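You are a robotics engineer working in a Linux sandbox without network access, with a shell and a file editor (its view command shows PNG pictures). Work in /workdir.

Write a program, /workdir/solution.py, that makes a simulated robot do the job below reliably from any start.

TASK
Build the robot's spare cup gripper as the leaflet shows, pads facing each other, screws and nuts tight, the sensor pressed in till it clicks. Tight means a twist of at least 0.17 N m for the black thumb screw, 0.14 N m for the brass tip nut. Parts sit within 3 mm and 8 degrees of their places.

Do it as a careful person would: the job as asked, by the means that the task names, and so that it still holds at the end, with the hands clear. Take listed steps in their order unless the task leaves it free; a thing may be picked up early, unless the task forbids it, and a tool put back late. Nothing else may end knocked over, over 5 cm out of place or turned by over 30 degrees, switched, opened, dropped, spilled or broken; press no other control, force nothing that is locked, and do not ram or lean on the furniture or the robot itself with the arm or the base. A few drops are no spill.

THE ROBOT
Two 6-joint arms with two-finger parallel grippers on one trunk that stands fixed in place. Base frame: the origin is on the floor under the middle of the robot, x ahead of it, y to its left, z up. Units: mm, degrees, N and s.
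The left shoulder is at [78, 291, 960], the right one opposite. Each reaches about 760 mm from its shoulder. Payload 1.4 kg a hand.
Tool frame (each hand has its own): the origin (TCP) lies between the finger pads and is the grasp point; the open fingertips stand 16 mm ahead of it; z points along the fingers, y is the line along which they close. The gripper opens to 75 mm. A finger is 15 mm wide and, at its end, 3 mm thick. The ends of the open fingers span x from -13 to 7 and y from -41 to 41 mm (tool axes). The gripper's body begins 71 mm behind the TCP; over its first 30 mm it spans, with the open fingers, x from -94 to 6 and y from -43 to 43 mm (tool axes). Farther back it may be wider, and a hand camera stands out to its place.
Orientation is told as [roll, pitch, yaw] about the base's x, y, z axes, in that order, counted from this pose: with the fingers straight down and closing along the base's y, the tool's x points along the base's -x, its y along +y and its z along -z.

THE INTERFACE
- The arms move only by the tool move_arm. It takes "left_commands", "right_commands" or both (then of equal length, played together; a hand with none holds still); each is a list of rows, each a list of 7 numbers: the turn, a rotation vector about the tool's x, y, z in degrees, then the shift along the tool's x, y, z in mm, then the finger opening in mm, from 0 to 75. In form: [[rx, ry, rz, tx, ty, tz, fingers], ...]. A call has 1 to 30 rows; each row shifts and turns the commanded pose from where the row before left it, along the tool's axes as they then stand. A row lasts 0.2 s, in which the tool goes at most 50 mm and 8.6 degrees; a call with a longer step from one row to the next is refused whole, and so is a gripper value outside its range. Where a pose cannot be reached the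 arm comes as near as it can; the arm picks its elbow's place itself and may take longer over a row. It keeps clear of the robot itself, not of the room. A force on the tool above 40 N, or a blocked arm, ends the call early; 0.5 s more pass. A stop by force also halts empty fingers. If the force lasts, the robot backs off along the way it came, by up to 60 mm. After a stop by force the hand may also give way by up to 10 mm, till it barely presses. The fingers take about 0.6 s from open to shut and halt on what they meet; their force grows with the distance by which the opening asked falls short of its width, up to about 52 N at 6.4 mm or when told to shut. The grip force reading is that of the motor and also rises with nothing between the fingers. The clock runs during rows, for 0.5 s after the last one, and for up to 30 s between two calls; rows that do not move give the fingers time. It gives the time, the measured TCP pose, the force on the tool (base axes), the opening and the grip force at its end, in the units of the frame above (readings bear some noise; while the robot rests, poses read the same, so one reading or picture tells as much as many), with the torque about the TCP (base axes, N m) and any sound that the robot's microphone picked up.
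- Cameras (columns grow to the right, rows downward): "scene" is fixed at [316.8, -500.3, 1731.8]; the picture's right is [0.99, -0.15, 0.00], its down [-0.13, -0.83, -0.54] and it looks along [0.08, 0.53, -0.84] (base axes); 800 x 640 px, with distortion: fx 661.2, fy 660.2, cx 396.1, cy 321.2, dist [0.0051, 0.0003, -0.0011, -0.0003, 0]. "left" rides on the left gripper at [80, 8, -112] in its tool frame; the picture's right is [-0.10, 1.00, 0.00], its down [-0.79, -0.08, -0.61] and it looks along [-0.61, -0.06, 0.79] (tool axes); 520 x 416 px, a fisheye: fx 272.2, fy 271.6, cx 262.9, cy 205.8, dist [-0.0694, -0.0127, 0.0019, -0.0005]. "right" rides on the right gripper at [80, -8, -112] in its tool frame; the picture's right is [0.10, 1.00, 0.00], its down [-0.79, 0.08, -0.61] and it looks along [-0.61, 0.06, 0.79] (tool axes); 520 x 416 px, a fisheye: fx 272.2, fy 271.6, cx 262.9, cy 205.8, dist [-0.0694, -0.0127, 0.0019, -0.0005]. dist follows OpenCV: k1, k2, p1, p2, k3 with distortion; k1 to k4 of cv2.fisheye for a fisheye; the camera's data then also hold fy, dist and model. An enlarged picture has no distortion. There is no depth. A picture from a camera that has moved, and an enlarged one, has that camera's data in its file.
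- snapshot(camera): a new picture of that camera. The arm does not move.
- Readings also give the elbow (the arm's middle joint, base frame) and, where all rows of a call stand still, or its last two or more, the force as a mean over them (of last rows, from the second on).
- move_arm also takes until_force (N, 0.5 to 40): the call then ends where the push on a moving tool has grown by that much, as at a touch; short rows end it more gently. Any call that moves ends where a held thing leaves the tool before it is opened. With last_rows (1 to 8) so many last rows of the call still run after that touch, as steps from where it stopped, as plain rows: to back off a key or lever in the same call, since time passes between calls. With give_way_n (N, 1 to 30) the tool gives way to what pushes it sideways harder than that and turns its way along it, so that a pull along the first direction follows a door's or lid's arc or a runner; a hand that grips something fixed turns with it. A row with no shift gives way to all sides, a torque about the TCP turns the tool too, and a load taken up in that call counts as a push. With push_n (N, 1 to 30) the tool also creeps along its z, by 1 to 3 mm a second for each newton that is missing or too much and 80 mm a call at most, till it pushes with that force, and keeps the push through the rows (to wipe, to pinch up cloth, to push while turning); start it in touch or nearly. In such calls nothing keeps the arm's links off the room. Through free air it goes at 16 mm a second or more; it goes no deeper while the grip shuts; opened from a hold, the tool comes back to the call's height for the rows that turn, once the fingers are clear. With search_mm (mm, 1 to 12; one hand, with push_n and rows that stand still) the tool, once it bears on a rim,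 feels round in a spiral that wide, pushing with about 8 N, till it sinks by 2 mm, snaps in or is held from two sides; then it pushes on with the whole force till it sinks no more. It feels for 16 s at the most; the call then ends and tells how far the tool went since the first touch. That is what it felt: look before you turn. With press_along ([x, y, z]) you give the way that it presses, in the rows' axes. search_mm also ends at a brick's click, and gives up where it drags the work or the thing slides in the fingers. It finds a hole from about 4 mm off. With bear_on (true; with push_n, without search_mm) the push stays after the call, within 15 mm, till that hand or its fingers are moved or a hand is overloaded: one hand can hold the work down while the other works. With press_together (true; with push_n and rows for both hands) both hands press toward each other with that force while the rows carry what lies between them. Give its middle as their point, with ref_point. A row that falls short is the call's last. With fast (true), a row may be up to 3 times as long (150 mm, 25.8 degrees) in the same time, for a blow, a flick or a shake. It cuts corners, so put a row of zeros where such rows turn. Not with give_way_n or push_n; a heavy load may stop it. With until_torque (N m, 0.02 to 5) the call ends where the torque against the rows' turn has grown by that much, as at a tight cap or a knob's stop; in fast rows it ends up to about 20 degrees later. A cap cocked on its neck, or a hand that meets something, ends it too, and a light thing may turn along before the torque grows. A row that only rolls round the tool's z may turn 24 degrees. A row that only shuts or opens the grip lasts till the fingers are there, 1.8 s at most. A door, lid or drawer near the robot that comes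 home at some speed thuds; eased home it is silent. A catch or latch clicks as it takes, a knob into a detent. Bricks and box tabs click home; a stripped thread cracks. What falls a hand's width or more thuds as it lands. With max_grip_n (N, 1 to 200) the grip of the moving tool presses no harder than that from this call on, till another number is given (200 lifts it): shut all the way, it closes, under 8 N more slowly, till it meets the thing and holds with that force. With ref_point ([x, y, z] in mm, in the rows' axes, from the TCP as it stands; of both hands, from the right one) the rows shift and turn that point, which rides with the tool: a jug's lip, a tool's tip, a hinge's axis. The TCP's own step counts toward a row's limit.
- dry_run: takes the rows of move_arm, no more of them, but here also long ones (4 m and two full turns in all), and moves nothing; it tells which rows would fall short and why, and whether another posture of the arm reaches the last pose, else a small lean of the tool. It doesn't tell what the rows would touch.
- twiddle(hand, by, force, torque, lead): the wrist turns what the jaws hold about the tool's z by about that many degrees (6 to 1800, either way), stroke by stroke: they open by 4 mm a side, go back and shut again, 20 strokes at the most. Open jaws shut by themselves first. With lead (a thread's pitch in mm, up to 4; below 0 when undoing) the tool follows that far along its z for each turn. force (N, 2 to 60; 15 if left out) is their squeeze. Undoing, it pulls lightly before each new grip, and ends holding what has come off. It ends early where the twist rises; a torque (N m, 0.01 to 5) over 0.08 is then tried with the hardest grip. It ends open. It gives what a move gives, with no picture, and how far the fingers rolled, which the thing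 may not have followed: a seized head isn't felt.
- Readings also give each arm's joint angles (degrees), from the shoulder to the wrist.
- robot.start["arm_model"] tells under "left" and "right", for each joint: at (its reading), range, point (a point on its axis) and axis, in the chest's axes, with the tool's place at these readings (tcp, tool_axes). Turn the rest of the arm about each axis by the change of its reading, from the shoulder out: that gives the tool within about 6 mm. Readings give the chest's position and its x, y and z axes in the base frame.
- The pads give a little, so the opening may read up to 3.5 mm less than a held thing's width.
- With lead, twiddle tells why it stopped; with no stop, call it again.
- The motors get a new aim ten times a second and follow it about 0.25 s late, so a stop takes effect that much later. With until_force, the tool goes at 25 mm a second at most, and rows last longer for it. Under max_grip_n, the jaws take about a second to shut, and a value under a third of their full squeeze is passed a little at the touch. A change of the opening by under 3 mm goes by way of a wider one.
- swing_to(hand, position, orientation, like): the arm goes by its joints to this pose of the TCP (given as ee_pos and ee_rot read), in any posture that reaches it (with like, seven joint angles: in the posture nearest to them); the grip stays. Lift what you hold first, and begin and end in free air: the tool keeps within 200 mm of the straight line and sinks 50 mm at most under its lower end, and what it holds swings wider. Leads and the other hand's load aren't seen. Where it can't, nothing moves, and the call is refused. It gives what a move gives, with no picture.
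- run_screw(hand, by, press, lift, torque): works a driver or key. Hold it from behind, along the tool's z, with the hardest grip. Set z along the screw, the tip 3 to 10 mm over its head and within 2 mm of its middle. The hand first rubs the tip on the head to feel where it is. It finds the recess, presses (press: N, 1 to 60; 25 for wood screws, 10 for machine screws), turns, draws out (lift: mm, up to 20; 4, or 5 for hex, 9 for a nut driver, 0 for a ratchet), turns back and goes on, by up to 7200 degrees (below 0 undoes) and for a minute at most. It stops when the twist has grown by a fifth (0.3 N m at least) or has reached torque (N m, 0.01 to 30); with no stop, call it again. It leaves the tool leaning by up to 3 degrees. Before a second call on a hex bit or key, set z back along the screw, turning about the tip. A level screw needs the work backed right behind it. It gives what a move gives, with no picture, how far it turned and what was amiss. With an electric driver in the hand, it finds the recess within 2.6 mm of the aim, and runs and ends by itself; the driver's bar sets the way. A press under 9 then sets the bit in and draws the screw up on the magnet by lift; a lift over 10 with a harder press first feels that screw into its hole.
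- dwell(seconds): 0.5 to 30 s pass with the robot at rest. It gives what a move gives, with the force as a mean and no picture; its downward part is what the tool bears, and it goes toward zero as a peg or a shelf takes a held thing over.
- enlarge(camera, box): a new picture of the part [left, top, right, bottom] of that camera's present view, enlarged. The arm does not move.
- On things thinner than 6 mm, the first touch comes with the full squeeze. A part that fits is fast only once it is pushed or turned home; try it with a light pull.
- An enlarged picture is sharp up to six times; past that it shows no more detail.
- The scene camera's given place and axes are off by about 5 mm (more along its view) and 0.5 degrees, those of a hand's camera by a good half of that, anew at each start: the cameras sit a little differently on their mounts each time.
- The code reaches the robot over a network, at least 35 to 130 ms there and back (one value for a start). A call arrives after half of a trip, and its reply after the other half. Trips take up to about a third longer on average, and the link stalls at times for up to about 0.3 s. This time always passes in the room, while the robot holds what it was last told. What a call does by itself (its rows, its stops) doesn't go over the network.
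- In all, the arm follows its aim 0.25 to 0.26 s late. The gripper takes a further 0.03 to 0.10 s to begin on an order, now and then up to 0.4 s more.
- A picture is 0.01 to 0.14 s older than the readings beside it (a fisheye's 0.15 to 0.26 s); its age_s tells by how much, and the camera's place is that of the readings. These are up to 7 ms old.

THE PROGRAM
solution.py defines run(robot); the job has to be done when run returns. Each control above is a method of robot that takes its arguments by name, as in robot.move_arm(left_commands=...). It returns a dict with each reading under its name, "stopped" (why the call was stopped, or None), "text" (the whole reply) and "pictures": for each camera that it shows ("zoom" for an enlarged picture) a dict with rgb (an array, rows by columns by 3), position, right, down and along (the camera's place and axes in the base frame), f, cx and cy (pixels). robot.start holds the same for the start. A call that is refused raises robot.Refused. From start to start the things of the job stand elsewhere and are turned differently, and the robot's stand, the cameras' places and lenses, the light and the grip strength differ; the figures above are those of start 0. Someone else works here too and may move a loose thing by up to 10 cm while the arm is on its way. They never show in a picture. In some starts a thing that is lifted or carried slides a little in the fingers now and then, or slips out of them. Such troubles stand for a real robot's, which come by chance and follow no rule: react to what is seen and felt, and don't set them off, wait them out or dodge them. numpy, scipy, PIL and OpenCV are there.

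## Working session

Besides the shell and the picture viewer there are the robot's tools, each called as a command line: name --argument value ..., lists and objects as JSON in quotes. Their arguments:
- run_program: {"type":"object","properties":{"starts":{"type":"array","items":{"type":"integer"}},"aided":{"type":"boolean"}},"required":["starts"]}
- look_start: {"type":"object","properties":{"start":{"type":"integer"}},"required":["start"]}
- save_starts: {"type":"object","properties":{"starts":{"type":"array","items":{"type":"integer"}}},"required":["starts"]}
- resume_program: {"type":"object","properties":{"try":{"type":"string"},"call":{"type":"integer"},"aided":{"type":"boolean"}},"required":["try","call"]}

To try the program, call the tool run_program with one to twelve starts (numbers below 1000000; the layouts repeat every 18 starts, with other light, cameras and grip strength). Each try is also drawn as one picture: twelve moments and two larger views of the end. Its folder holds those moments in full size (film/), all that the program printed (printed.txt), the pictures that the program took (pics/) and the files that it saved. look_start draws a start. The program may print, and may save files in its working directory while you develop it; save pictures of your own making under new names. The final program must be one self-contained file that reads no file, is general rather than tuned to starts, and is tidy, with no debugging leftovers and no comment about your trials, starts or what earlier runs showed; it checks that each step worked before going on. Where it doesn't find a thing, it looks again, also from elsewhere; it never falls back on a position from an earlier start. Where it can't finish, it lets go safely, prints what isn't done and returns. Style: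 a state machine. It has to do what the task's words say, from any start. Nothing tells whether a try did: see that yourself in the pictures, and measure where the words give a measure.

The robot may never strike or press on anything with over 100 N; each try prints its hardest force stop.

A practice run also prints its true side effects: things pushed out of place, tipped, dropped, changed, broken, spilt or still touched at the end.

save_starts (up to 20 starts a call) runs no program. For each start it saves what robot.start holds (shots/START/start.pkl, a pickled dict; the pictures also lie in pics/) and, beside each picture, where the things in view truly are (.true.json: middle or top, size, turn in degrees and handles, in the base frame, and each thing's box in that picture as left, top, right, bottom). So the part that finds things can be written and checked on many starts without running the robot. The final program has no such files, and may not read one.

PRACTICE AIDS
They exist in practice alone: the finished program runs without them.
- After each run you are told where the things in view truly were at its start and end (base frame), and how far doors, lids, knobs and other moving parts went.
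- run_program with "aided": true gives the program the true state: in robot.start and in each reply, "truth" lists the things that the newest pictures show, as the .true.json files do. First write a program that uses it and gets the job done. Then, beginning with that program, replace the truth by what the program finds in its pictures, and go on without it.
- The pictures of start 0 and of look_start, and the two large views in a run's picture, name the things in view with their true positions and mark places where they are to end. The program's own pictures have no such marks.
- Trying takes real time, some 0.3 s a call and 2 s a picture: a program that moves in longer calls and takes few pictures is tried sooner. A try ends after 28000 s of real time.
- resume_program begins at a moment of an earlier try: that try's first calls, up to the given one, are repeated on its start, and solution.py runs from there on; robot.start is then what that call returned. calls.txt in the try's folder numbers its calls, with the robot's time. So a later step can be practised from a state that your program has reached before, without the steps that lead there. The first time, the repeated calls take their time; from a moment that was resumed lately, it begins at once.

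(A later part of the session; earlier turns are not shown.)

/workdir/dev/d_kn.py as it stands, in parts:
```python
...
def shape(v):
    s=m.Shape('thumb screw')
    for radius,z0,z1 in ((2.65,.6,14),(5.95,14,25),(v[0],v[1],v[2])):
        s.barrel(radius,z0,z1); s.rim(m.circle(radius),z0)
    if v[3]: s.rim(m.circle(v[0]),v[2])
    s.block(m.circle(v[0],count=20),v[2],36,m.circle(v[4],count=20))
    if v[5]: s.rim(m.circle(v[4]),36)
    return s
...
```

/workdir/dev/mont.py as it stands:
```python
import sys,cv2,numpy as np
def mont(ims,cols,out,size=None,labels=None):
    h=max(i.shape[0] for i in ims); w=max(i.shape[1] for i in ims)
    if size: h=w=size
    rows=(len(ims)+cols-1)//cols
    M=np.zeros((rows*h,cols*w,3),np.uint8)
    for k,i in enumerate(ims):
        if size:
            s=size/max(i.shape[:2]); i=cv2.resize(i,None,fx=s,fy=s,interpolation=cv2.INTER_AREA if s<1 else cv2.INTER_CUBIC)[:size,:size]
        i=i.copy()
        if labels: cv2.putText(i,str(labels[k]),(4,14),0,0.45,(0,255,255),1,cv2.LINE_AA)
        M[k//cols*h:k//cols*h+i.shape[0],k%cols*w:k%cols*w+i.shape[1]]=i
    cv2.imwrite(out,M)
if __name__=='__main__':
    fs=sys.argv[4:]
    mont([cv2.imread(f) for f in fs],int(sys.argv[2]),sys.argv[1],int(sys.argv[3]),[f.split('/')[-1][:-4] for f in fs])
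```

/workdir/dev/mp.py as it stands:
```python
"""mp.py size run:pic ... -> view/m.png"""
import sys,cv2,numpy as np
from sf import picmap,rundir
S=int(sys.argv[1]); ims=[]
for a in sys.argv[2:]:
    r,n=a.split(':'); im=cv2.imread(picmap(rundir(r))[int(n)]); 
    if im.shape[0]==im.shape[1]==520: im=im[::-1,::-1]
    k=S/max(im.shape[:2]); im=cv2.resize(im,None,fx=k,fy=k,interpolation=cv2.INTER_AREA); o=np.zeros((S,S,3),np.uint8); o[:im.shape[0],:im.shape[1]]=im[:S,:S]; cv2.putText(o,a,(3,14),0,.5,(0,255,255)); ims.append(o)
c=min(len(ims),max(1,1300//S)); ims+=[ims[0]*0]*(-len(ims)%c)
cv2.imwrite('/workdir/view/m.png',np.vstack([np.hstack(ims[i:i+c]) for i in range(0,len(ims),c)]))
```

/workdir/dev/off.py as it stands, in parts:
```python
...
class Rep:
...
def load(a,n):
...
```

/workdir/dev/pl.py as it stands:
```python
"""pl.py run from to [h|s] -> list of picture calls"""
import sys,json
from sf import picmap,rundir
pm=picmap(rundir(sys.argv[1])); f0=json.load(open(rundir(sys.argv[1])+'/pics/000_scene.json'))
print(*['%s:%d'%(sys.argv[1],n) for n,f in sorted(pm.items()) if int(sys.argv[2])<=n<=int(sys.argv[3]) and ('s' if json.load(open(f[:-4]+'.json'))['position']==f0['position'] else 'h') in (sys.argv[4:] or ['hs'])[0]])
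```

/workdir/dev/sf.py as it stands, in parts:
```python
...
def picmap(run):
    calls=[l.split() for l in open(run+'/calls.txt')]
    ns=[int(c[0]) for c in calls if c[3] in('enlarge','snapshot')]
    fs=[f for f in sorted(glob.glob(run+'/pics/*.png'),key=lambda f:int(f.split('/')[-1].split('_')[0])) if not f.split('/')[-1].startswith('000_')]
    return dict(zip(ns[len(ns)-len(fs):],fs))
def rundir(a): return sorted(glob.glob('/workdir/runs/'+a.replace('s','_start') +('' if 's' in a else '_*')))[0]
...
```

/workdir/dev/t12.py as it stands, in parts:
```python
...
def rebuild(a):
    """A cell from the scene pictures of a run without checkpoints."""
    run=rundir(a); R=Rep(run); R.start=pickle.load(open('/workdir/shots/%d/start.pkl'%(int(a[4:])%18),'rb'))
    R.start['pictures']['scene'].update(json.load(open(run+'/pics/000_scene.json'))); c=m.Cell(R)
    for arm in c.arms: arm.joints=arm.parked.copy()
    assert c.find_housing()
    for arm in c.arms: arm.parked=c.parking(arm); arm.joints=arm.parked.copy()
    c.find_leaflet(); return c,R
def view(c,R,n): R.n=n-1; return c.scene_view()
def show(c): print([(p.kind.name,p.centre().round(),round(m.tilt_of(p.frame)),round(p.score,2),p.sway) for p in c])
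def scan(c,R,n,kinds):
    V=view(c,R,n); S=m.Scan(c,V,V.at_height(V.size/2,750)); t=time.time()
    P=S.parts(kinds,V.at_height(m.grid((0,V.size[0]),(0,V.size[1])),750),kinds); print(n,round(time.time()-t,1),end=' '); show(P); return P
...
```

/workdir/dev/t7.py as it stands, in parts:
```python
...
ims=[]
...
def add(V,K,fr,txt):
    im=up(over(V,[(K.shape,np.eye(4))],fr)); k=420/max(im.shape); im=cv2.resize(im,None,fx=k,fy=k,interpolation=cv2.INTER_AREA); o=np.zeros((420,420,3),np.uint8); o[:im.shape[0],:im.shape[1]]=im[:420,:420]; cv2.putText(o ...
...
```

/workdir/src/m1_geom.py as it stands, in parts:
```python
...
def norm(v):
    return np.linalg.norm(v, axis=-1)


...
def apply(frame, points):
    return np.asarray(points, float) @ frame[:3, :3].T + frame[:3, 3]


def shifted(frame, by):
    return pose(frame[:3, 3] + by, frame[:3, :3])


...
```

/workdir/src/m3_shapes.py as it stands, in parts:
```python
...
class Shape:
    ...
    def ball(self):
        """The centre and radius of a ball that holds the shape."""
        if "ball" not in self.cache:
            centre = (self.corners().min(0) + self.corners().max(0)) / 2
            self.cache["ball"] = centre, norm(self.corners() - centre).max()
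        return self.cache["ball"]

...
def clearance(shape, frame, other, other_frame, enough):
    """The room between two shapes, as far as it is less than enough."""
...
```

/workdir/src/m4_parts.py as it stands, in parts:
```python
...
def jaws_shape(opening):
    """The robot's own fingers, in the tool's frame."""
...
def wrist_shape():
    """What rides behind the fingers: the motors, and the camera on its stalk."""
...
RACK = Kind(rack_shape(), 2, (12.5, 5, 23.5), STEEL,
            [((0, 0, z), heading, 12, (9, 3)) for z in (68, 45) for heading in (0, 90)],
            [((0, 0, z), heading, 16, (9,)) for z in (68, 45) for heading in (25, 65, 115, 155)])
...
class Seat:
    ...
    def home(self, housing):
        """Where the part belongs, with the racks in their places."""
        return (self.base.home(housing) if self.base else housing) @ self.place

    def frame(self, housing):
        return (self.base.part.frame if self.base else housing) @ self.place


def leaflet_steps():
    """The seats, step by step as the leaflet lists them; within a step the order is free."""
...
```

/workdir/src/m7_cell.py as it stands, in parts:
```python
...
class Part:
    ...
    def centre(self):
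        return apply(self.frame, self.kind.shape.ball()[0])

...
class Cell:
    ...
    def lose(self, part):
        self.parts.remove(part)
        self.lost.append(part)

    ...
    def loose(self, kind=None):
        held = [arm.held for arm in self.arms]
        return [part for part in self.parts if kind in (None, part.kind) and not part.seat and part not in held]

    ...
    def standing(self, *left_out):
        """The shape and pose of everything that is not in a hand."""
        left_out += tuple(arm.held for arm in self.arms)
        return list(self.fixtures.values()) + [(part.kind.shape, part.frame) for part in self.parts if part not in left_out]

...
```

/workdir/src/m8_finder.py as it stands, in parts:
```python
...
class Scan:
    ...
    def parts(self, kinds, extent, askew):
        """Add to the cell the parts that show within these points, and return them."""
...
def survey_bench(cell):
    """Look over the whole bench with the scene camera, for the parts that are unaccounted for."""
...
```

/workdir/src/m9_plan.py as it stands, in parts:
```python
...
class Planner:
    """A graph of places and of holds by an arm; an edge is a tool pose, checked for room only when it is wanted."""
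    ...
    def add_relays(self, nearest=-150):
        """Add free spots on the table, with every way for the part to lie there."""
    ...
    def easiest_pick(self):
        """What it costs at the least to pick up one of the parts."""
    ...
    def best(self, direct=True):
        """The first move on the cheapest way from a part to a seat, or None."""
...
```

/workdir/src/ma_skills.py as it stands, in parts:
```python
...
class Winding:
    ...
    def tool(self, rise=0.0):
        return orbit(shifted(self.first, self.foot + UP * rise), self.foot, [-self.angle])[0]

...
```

```bash
cd /workdir/dev && cat > seq.py <<'EOF'
import sys,json
from sf import picmap,rundir
a=sys.argv[1]; pm=picmap(rundir(a)); f0=json.load(open(rundir(a)+'/pics/000_scene.json')); N=len(open(rundir(a)+'/calls.txt').readlines())
s=''.join('.' if n not in pm else 's' if json.load(open(pm[n][:-4]+'.json'))['position']==f0['position'] else 'h' for n in range(N+1))
for i in range(int((sys.argv+[0])[2]),min(len(s),int((sys.argv+[9999]*2)[3])),100): print('%4d'%i,' '.join(s[k:k+10] for k in range(i,i+100,10)))
EOF
python seq.py 042s214; python seq.py 042s215; python seq.py 042s211 0 900
```

```text
   0 ...ss..sss ssssssssss ssssssssss ssssssssss ss..ssss.. sssss...h. hh.h.hh.h. hh.h.hhh.. h.hh.h.hh. h.hh.h.hh.
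 100 .hhhhhh..h ..h.....hs ....hs...h s.hs.hs..h s..h....h. .....hs... hs.....hs. ....hs.... hs.....hs. hs.hs..hs.
 200 ..h..h.... ........h. ssssssss.. h..h....h. ..sssss.h. ....h..... .h.......h ..h...h... ...h...... .h.h..h...
 300 ..hsh...hs h.hsh.hsh. hsh.hsh.hs h...hsh..h ..h......s ssssssssss sssss..sss ssssssssss sss..sssss ssssssssss
 400 ...h.h..h. .hh..hhh.h ..h.h.h..h .h.h..h.hh h.hh..h.h. ..h..h.... ..hs....hs ...hs.hs.. hs.sssssss ..h..h....
 500 .....h..h. .....h..h. ......h.ss ssssssssss sss..sssss ssssssssss ..ssssssss ssssssss.. .hh..hh..h hhhh.hh..h
 600 .h..h.hh.. h.h.ssssss s..h...h.. .....h..h. .......h.. ..h....... ..h...h... ..  
   0 ...ss..sss ssssssssss ssssssssss ssssssssss ss.h.hh.h. .hh.h.hh.h ..h...h... ...h...... .h..h..h.. ....hs.hs.
 100 ...hs...hs ..hs.hs.hs ....hs..h. ..h......h s.hs...hs. hs...hs.hs .hs..hs..h ..h......s ssssssssss ss..ssssss
 200 ..ssssssss ...hh.hh.. h.hh.h.hh. h.hh.h.hhh h...h.ssss ssss..ssss ss..ssssss ss...h.h.h .hh.hh.hh. .h.h.hh..h
 300 h.hhh.hh.. h.h.h..h.h .h.sssssss sssss..sss sss..sssss sss...hh.h h.sssssss. .ssssss..s sssssss... h.h.h.hh.h
 400 h.hh..h.hh .hh..hh.hh h.hh..h.h. h..h.h.h.s ssssssssss s..ssssss. .ssssssss. ..hh.hh.ss sssss..sss sss..sssss
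 500 sss...h.h. h.hh.hh.hh ..h.h.hh.. hh.hhh.hh. .h.h.h..h. h.h.ssss    
   0 ...ssss..s s..sssssss ssssssssss ssssssssss ssssssssss .h.hh.h.hh .h.hh.h.h. .h....hs.h s.....hs.h s....hs.h.
 100 .h.....h.. ...hs....h s..hs.hs.. hs.h.....h .....hs... hs.....hs. .hs.....hs ..hs...hs. ...hs..hs. ...hs.hs..
 200 .hs.hs..h. ssssss..ss ssss..ssss ss...hhhh. h.ssssss.. ssssss..ss ssss...hhh h.hhhhh..h .hh.h.hh.h .hh.h.hh..
 300 h.hhhh.h.. .hh.hhh.hh ..h.hh.h.. .h.h.h..h. hh.h.sssss s..ssssss. .sssssssss ss...hhhh. ....h..sss sss..sssss
 400 s..sssssss ...hhhh.hh hhh..hh..h .hhhh.h... hh.hhh..h. ..h.....hs h..hsh..hs h.hsh..hsh .hsh..hshs ssssss...h
 500 ..h.....hs ...hs....h s.hs....hs .hs..h.... h......... hs...hs.hs .hs...hs.. ..h.....h. .......hs. ......hs..
 600 ...hs.hs.. ...hs.hs.h s..hs..hs. ......hs.. .hs.h..h.. ...hs..... hs.....hs. hs..hs..hs .......... .......hs.
 700 .......... ...hs..... .......... .hs.....hs ......hs.. .hs...h..h .....hs... hs.....hs. hs.hs..hs. hs........
 800 ........hs .......... ....hs.... .......... hs......hs .....hs... hs...h..h. ....hs.hs. ....hs.hs. ...hs....h
```

View /workdir/runs/042_start215/film.png

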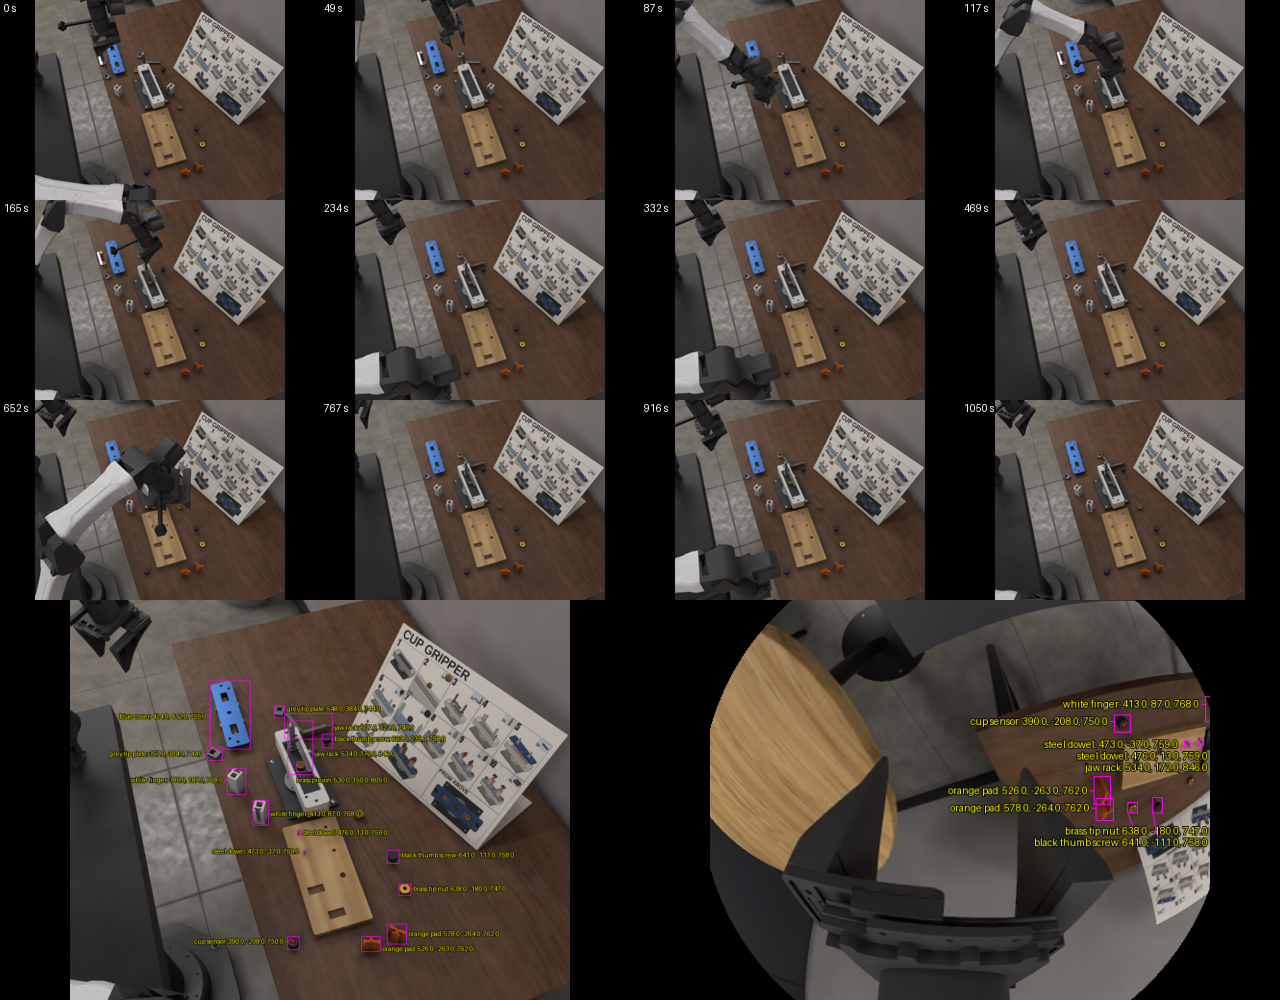

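```bash
cd /workdir/dev && export OMP_NUM_THREADS=1 && cat > t17.py <<'EOF'
from t12 import *
from t7 import add,ims
def seat_up(c,steps,picks):
    for (i,j),spot in picks:
        s=steps[i][j]; p=min(c.loose(s.kind),key=lambda p:m.norm(p.centre()[:2]-spot)); p.seat=s; s.part=p; s.fastened=True; p.frame=s.frame(c.housing)
def dump(c,steps,name):
    fixed={id(c.robot):'robot'}
    for k in m.KINDS+[m.BOARD]: fixed[id(k)]='k'+k.name; fixed[id(k.shape)]='s'+k.name
    for s in (m.HOUSING,m.CRADLE,m.LEAFLET): fixed[id(s)]='s'+s.name
    class P(pickle.Pickler):
        def persistent_id(s,o): return fixed.get(id(o))
    P(open('/tmp/%s.pkl'%name,'wb')).dump((c,steps,c.robot.start))
def undump(name,a):
    R=Rep(rundir(a)); fixed={'robot':R}
    for k in m.KINDS+[m.BOARD]: fixed['k'+k.name]=k; fixed['s'+k.name]=k.shape
    for s in (m.HOUSING,m.CRADLE,m.LEAFLET): fixed['s'+s.name]=s
    class U(pickle.Unpickler):
        def persistent_load(s,k): return fixed[k]
    c,steps,R.start=U(open('/tmp/%s.pkl'%name,'rb')).load(); return c,steps,R
if __name__=='__main__':
    c,R=rebuild('042s215'); m.survey_bench(c); show(c.parts); steps=m.leaflet_steps()
    j=int(np.argmin([m.norm(m.apply(s.home(c.housing),m.RACK.shape.ball()[0])[:2]-(534,172)) for s in steps[1]]))
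    seat_up(c,steps,[((0,0),(500,291)),((1,j),(586,310))])
    f=min(c.loose(m.FINGER),key=lambda p:m.norm(p.centre()[:2]-(612,111))); f.frame=m.shifted(f.frame,(413-612,87-111,0))
    c.lose(c.loose(m.RACK)[0]); dump(c,steps,'c215')
    for n in range(180,192):
        for p in scan(c,R,n,[m.RACK]): c.parts.remove(p); add(view(c,R,n),m.RACK,p.frame,str(n))
    ims+=[ims[0]*0]*(-len(ims)%3); cv2.imwrite('/workdir/view/m.png',np.vstack([np.hstack(ims[i:i+3]) for i in range(0,len(ims),3)]))
EOF
python t17.py | cut -c1-1200
```

```text
[('dowel', array([481.,  22., 759.]), 0, 0.6, 0.4), ('dowel', array([478., -28., 759.]), 0, 0.6, 0.4), ('cover', array([430., 420., 755.]), 0, np.float64(0.89), 0.4), ('finger', array([618., 120., 768.]), 0, np.float64(0.81), 0.4), ('pad', array([ 531., -254.,  762.]), 0, np.float64(0.81), 0.4), ('pad', array([ 584., -256.,  763.]), 1, np.float64(0.84), 0.4), ('finger', array([391., 196., 768.]), 0, np.float64(0.87), 0.4), ('tip nut', array([ 644., -171.,  747.]), 0, np.float64(0.56), 0.4), ('tip nut', array([626.,  28., 747.]), 0, np.float64(0.58), 0.4), ('sensor', array([ 395., -199.,  749.]), 0, np.float64(0.8), 0.4), ('thumb screw', array([ 647., -102.,  758.]), 0, np.float64(0.66), 0.4), ('jaw rack', array([364., 441., 786.]), 0, np.float64(0.76), 0.4), ('jaw rack', array([591., 319., 786.]), 0, np.float64(0.69), 0.4), ('tip plate', array([554., 393., 744.]), 0, np.float64(0.81), 0.4), ('tip plate', array([363., 313., 744.]), 0, np.float64(0.79), 0.4), ('thumb screw', array([629., 245., 758.]), 0, np.float64(0.69), 0.4), ('pinion', array([506., 300., 744.]), 0, np.float64(0.76), 0.4)]
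180 4.3 [('jaw rack', array([613., 331., 745.]), 94, np.float64(0.67), 0.4)]
181 0.3 [('jaw rack', array([613., 332., 745.]), 93, np.float64(0.68), 0.4)]
182 0.0 []
183 3.6 [('jaw rack', array([613., 331., 745.]), 93, np.float64(0.67), 0.4)]
184 0.0 []
185 0.0 []
186 4.4 [('jaw rack', array([613., 331., 745.]), 94, np.float64(0.67), 0.4)]
187 0.3 [('jaw rack', array([613., 332., 745.]), 93, np.float64(0.68), 0.4)]
188 0.0 []
189 0.3 [('jaw rack', array([613., 332., 745.]), 93, np.float64(0.69), 0.4)]
190 0.4 [('jaw rack', array([613., 331., 745.]), 93, np.float64(0.67), 0.4)]
191 0.4 [('jaw rack', array([613., 332., 745.]), 93, np.float64(0.7), 0.4)]
```

View /workdir/view/m.png

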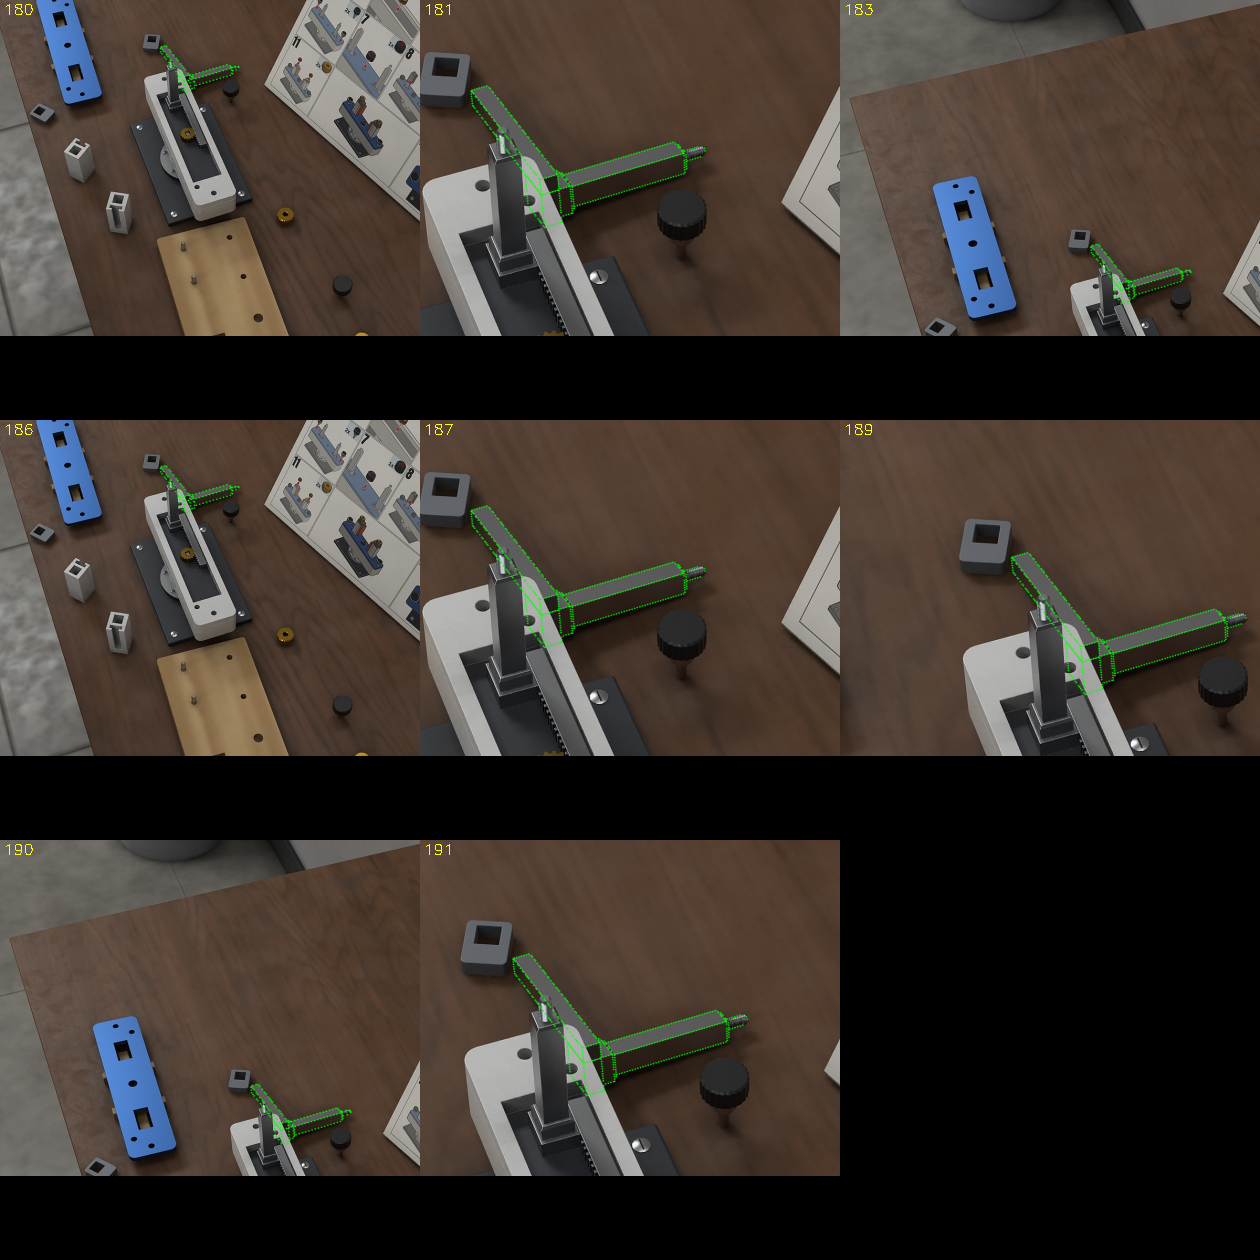

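```bash
cd /workdir/dev && export OMP_NUM_THREADS=1 && grep -n "def rack_shape" -A22 ../src/m4_parts.py; grep -n "def wrist_shape" -A16 ../src/m4_parts.py; cat t9.py; cat > t18.py <<'EOF'
from t17 import *
c,steps,R=undump('c215','042s215'); p,=scan(c,R,181,[m.RACK]); seats=[s for s in steps[1] if not s.part]
for access,mk in ((m.ROOMY,0),(m.NARROW,0),(m.SLANTING,0),(m.ROOMY,1),(m.SLANTING,1)):
    t=time.time(); P=m.Planner(c,[p],seats,access,bool(mk)); E=np.vstack(P.edges); E=E[E[:,0]==0]; E=E[np.argsort(E[:,3])]
    print(access.spare,mk,len(P.holds),len(E),P.easiest_pick(),round(time.time()-t,1))
    if access is m.ROOMY:
      for e in E[:12]:
        h=P.holds[int(e[1])//2]; T=P.places[0]@h.tool; 
        rooms=[(round(m.clearance(s,T,*th,20),1),th[0].name,s.name) for s in (m.jaws_shape(h.width+access.spare),m.wrist_shape()) for th in c.standing(p)]
        print('  cost %.1f'%e[3],'arm',int(e[1])%2,'w',h.width,'rough',h.rough,'fits',h.fits,'at',h.tool[:3,3].round(),'z',T[:3,2].round(2),'y',T[:3,1].round(2),min(rooms))
EOF
python t18.py | cut -c1-250
```

```text
43:def rack_shape():
44-    shape = Shape("jaw rack")
45-    shape.box(rect(-11, 82, 9.9, 18.9), 0.3, 9.7)
46-    shape.box(rect(-10.9, 10.5, -9.3, 9.9), 0.3, 9.7)
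47-    for side, z0, z1, z2 in ((16, 9.7, 16.8, 18.2), (11.9, 18.2, 79.5, 81)):
48-        shape.box(square(side), z0, z1)
49-        shape.block(square(side), z1, z2, square(side - 2))
50-        shape.rim(square(side - 2), z2)
51-    shape.barrel(2.6, 81, 91)
52-    shape.cone(2.6, 91, 1.7, 93)
53-    return shape
54-
55-
56-def dowel_shape():
57-    shape = Shape("dowel")
58-    shape.barrel(3, 2, 24)
59-    shape.cone(3, 24, 2, 26)
60-    shape.cone(3, 2, 2, 0)
61-    return shape
62-
63-
64-def cover_shape():
65-    shape, outer = Shape("cover"), rect(-114, 114, -28, 28, 8)
166:def wrist_shape():
167-    """What rides behind the fingers: the motors, and the camera on its stalk."""
168-    shape = Shape("wrist")
169-    shape.block(circle(31, -44, count=8), -140, -100)
170-    shape.block(circle(48, -44, count=8), -205, -135)
171-    shape.block(rect(-20, 85, -14, 14), -134, -116)
172-    shape.hull([(x, y, z) for x, z in ((90, -102), (68, -119), (85, -142), (108, -124)) for y in (-23, 23)])
173-    return shape
174-
175-
176-def board_shape():
177-    shape, outer = Shape("board"), rect(-125, 125, -60, 60, 3)
178-    shape.block(outer, 0, 16)
179-    shape.rim(outer, 0)
180-    for outline in [outer] + BOARD_HOLES:
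181-        shape.rim(outline, 16)
182-    return shape
# random fallen poses: how often is there a plan
from off import *
import time
job,nm,R=load(sys.argv[1],int(sys.argv[2])); c=job.cell; rng=np.random.default_rng(1)
steps=job.open_steps(); base=list(c.parts)
for seats in steps:
    K=seats[0].kind; res=[]; t=time.time()
    for i in range(8):
        while True:
            rest=[r for r,tp in K.rests if tp>14]; fr=c.housing@m.flat(rng.uniform(-330,330),rng.uniform(-170,150),-70,rng.uniform(0,360))@rest[rng.integers(len(rest))]
            c.parts=[p for p in base if p.seat or p.kind is not K]
            if c.room([(K.shape,m.shifted(fr,m.UP*1))],3,floor=False)>0.5: break
        p=m.Part(K,fr,0.7); c.parts.append(p); t1=time.time(); mv=m.plan(c,seats)
        res.append('-(%d,%d)'%tuple(m.apply(m.inv(c.housing),p.centre())[:2]) if not mv else 'S' if mv.seat else 'r' if mv.hold in m.holds_of(K) else 'X%d'%mv.hold.width)
    print(K.name,res,round(time.time()-t),flush=True)
181 0.3 [('jaw rack', array([613., 332., 745.]), 93, np.float64(0.68), 0.4)]
12 0 1280 2 1.5343805206844914 0.1
  cost 1.5 arm 0 w 12 rough False fits True at [ 0. 10. 37.] z [ 0.47 -0.19 -0.86] y [-0.08  0.96 -0.25] (13.3, 'housing', 'jaws')
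  cost 3.7 arm 0 w 12 rough False fits True at [ 0. 12. 39.] z [ 0.31 -0.22 -0.93] y [-0.08  0.96 -0.25] (20, 'board', 'jaws')
7 0 1280 2 1.5343805206844914 0.0
7 0 1280 2 1.5343805206844914 0.0
12 1 1402 93 1.5343805206844914 0.2
  cost 1.5 arm 0 w 12 rough False fits True at [ 0. 10. 37.] z [ 0.47 -0.19 -0.86] y [-0.08  0.96 -0.25] (13.3, 'housing', 'jaws')
  cost 2.3 arm 0 w 13 rough True fits False at [-4. 15. 20.] z [ 0.4   0.07 -0.91] y [-0.17  0.98 -0.  ] (4.2, 'housing', 'jaws')
  cost 2.3 arm 0 w 14 rough True fits True at [-3. 10. 20.] z [ 0.41  0.   -0.91] y [ 0.  1. -0.] (-1.5, 'housing', 'jaws')
  cost 2.3 arm 0 w 14 rough True fits False at [-3. 10. 22.] z [ 0.4   0.07 -0.91] y [-0.17  0.98 -0.  ] (4.7, 'housing', 'jaws')
  cost 2.7 arm 0 w 14 rough True fits False at [-3. 10. 21.] z [ 0.58  0.1  -0.81] y [-0.17  0.98 -0.  ] (-5.3, 'housing', 'jaws')
  cost 2.8 arm 0 w 14 rough True fits True at [-3. 15. 18.] z [ 0.41  0.   -0.91] y [ 0.  1. -0.] (-1.2, 'housing', 'jaws')
  cost 3.2 arm 0 w 15 rough True fits False at [-2. 10. 19.] z [ 0.59  0.   -0.81] y [ 0.  1. -0.] (-5.6, 'housing', 'jaws')
  cost 3.5 arm 0 w 15 rough True fits True at [-2.  9. 43.] z [ 0.41  0.   -0.91] y [ 0.  1. -0.] (8.3, 'thumb screw', 'jaws')
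  cost 3.6 arm 0 w 15 rough True fits True at [-2.  9. 43.] z [ 0.4   0.07 -0.91] y [-0.17  0.98 -0.  ] (10.9, 'housing', 'wrist')
  cost 3.7 arm 0 w 12 rough False fits True at [ 0. 12. 39.] z [ 0.31 -0.22 -0.93] y [-0.08  0.96 -0.25] (20, 'board', 'jaws')
  cost 3.8 arm 0 w 17 rough True fits True at [-2. 10. 18.] z [ 0.4  -0.07 -0.91] y [0.17 0.98 0.  ] (-4.0, 'housing', 'jaws')
  cost 4.0 arm 0 w 14 rough True fits True at [-3. 13. 40.] z [ 0.41  0.   -0.91] y [ 0.  1. -0.] (13.6, 'housing', 'jaws')
7 1 1402 93 1.5343805206844914 0.2
```

```bash
cd /workdir/dev && export OMP_NUM_THREADS=1 && cat > t18.py <<'EOF'
from t17 import *
c,steps,R=undump('c215','042s215'); seats=[s for s in steps[1] if not s.part]
print([(r[2,:3].round(2),round(t)) for r,t in m.RACK.rests])
for n in (181,187,189,191):
  p,=scan(c,R,n,[m.RACK]); print(p.frame[2,:3].round(2))
  for access,mk in ((m.ROOMY,0),(m.ROOMY,1)):
    t=time.time(); P=m.Planner(c,[p],seats,access,bool(mk)); e=P.easiest_pick(); P.add_relays(); mv=P.best(); E=P.edges[0]
    print(mk,e,len(P.places),len(E),(E[:,4]>0).sum(),mv and (mv.cost,mv.end[:3,3].round(),mv.end[:3,2].round(2)),round(time.time()-t,1))
  c.parts.remove(p)
print(np.unique(np.array([m.apply(f,m.RACK.shape.ball()[0])[:2].round() for f in P.places[2:]]),axis=0))
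EOF
python t18.py | cut -c1-450; python mp.py 260 $(python pl.py 042s215 210 246)
```

```text
[(array([0., 0., 1.]), 30), (array([ 1.  ,  0.01, -0.07]), 26), (array([-0.  , -0.98, -0.18]), 55), (array([-0.26,  0.96, -0.06]), 28)]
181 0.3 [('jaw rack', array([613., 332., 745.]), 93, np.float64(0.68), 0.4)]
[-0.25  0.97 -0.05]
0 1.5343805206844914 290 12926 4 None 0.7
1 1.5343805206844914 290 15341 8 None 0.8
187 0.3 [('jaw rack', array([613., 332., 745.]), 93, np.float64(0.68), 0.4)]
[-0.25  0.97 -0.05]
0 1.534314836345062 290 12926 4 None 0.5
1 1.534314836345062 290 15340 8 None 0.9
189 0.3 [('jaw rack', array([613., 332., 745.]), 93, np.float64(0.69), 0.4)]
[-0.25  0.97 -0.05]
0 1.5349474357462662 290 12926 4 None 0.5
1 1.5349474357462662 290 15343 8 None 0.8
191 0.3 [('jaw rack', array([613., 332., 745.]), 93, np.float64(0.7), 0.4)]
[-0.25  0.97 -0.05]
0 1.5348927818466909 290 12926 4 None 0.5
1 1.5348927818466909 290 15344 8 None 0.8
[[ 445. -261.]
 [ 535.  549.]
 [ 565.  489.]
 [ 685. -261.]]
```

View /workdir/view/m.png

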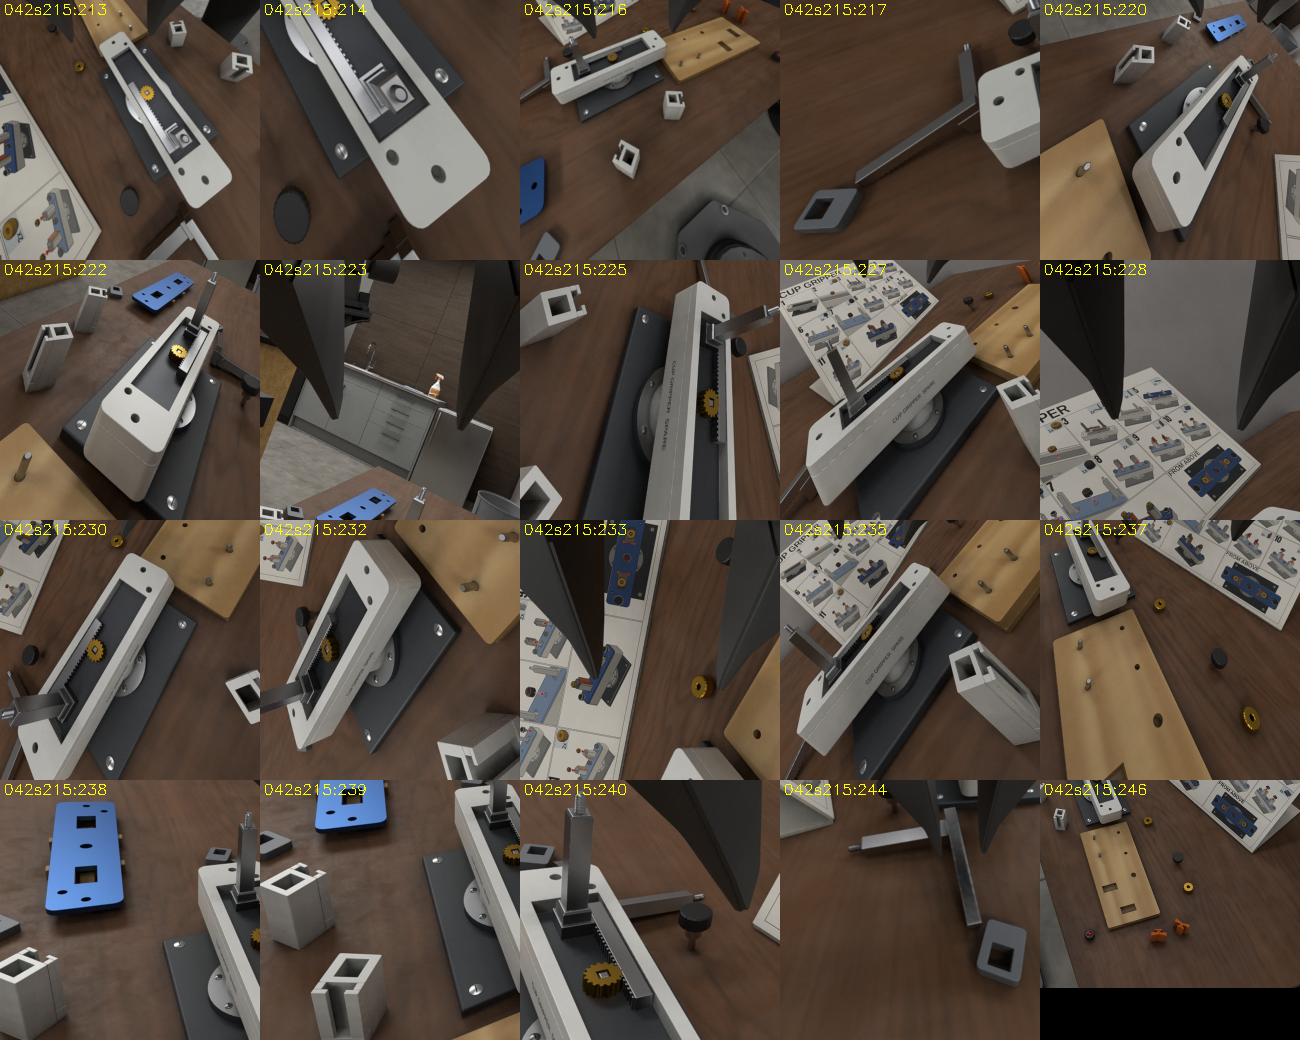

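```bash
cd /workdir/dev && export OMP_NUM_THREADS=1 && ls /tmp/c215.pkl && python mp.py 260 $(python pl.py 042s214 342 346) $(python pl.py 042s214 400 450 h | cut -d' ' -f1-14) $(python pl.py 042s214 483 528)
```

```text
/tmp/c215.pkl
```

View /workdir/view/m.png

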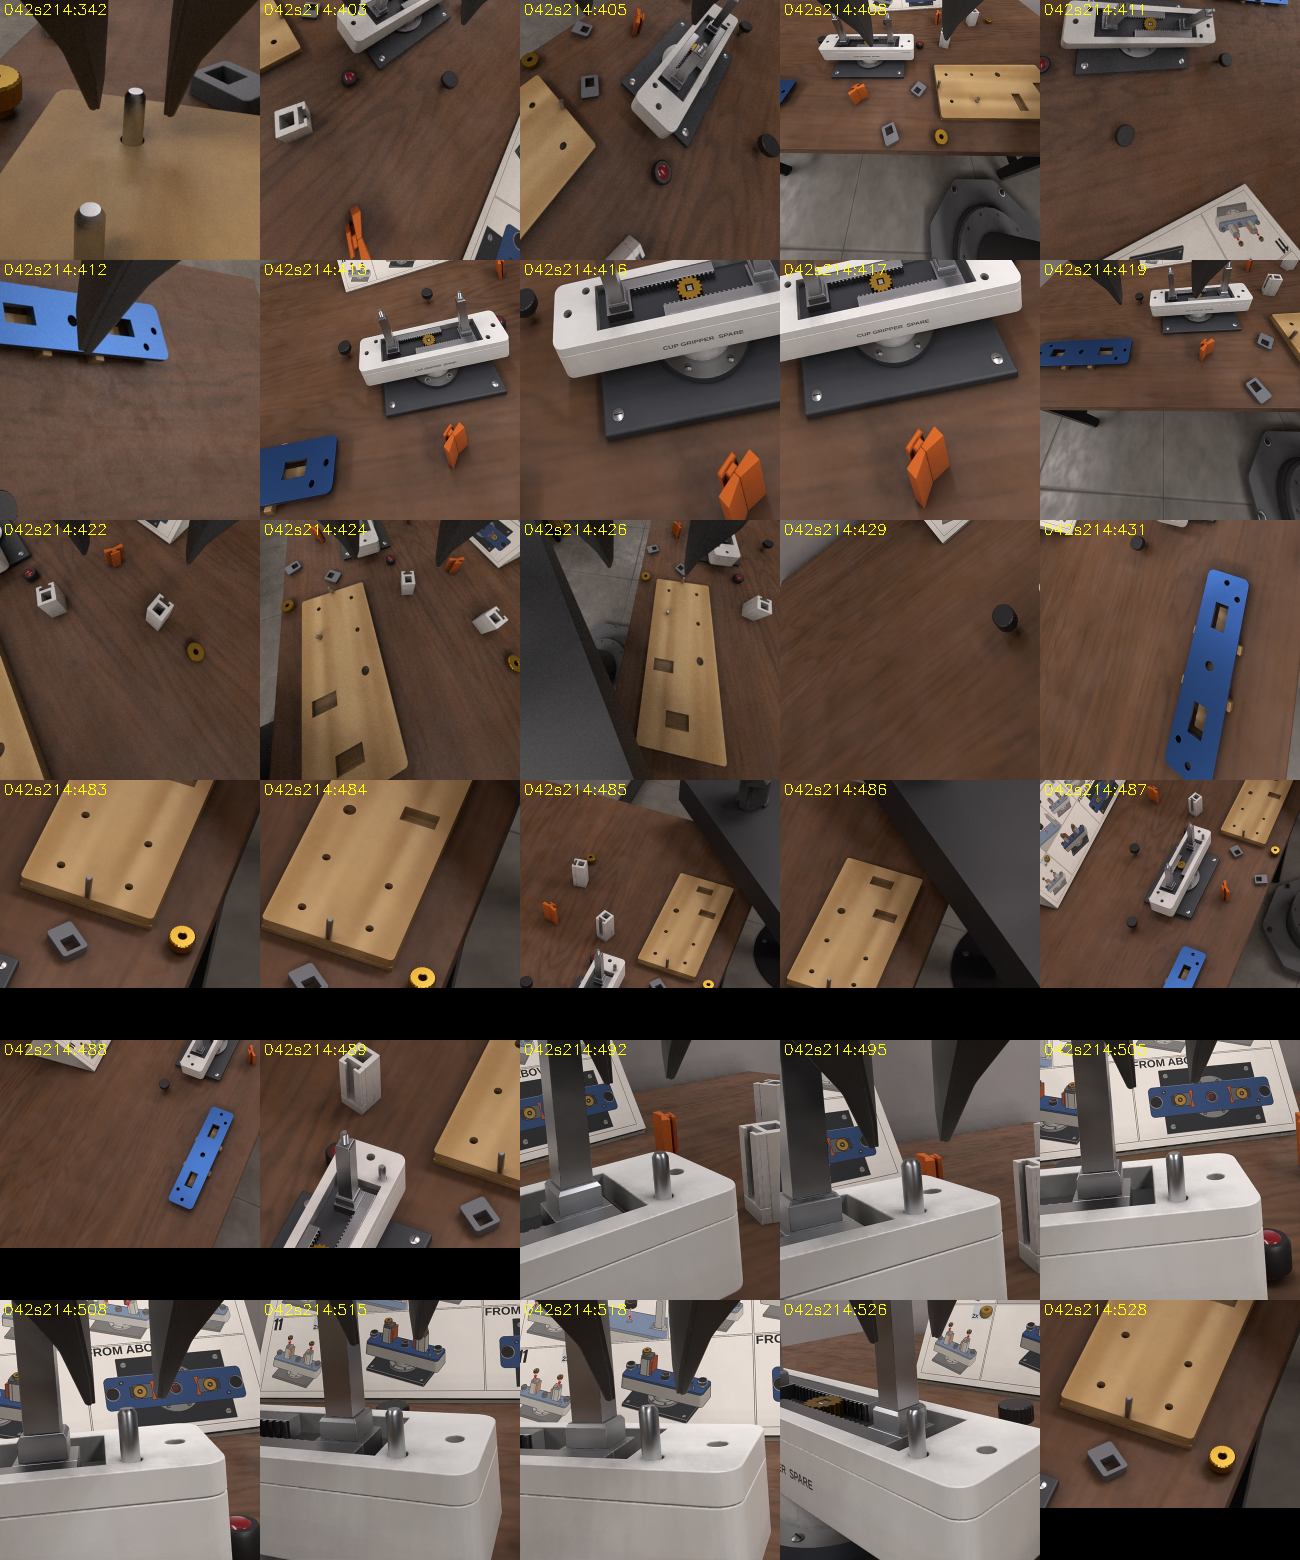

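```bash
cd /workdir/dev && export OMP_NUM_THREADS=1 && python mp.py 216 $(python pl.py 042s211 134 209) $(python pl.py 042s211 235 241) $(python pl.py 042s211 385 395)
```

```text
(no output)
```

View /workdir/view/m.png

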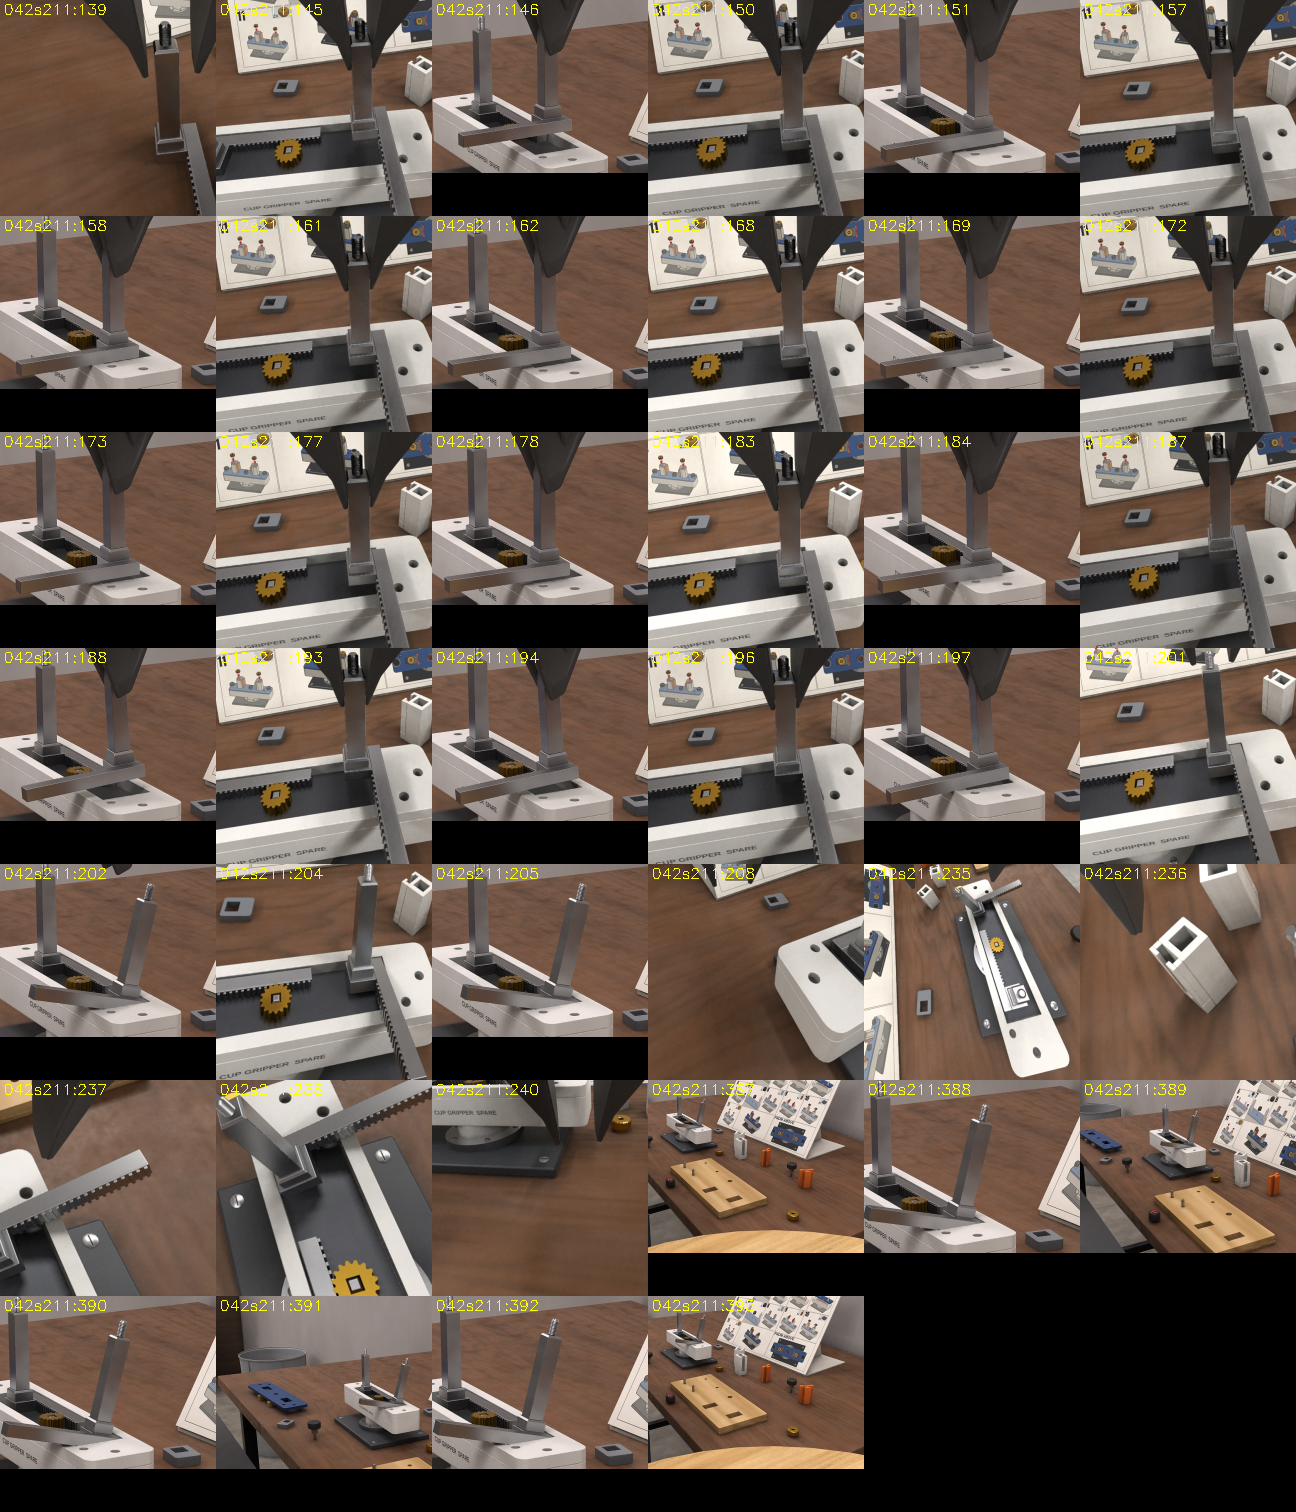

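```bash
cd /workdir/dev && export OMP_NUM_THREADS=1 && python mp.py 260 $(python pl.py 042s211 97 108) $(python pl.py 042s211 133 139) $(python pl.py 042s211 420 470 h) $(python pl.py 042s211 484 503 h)
```

```text
(no output)
```

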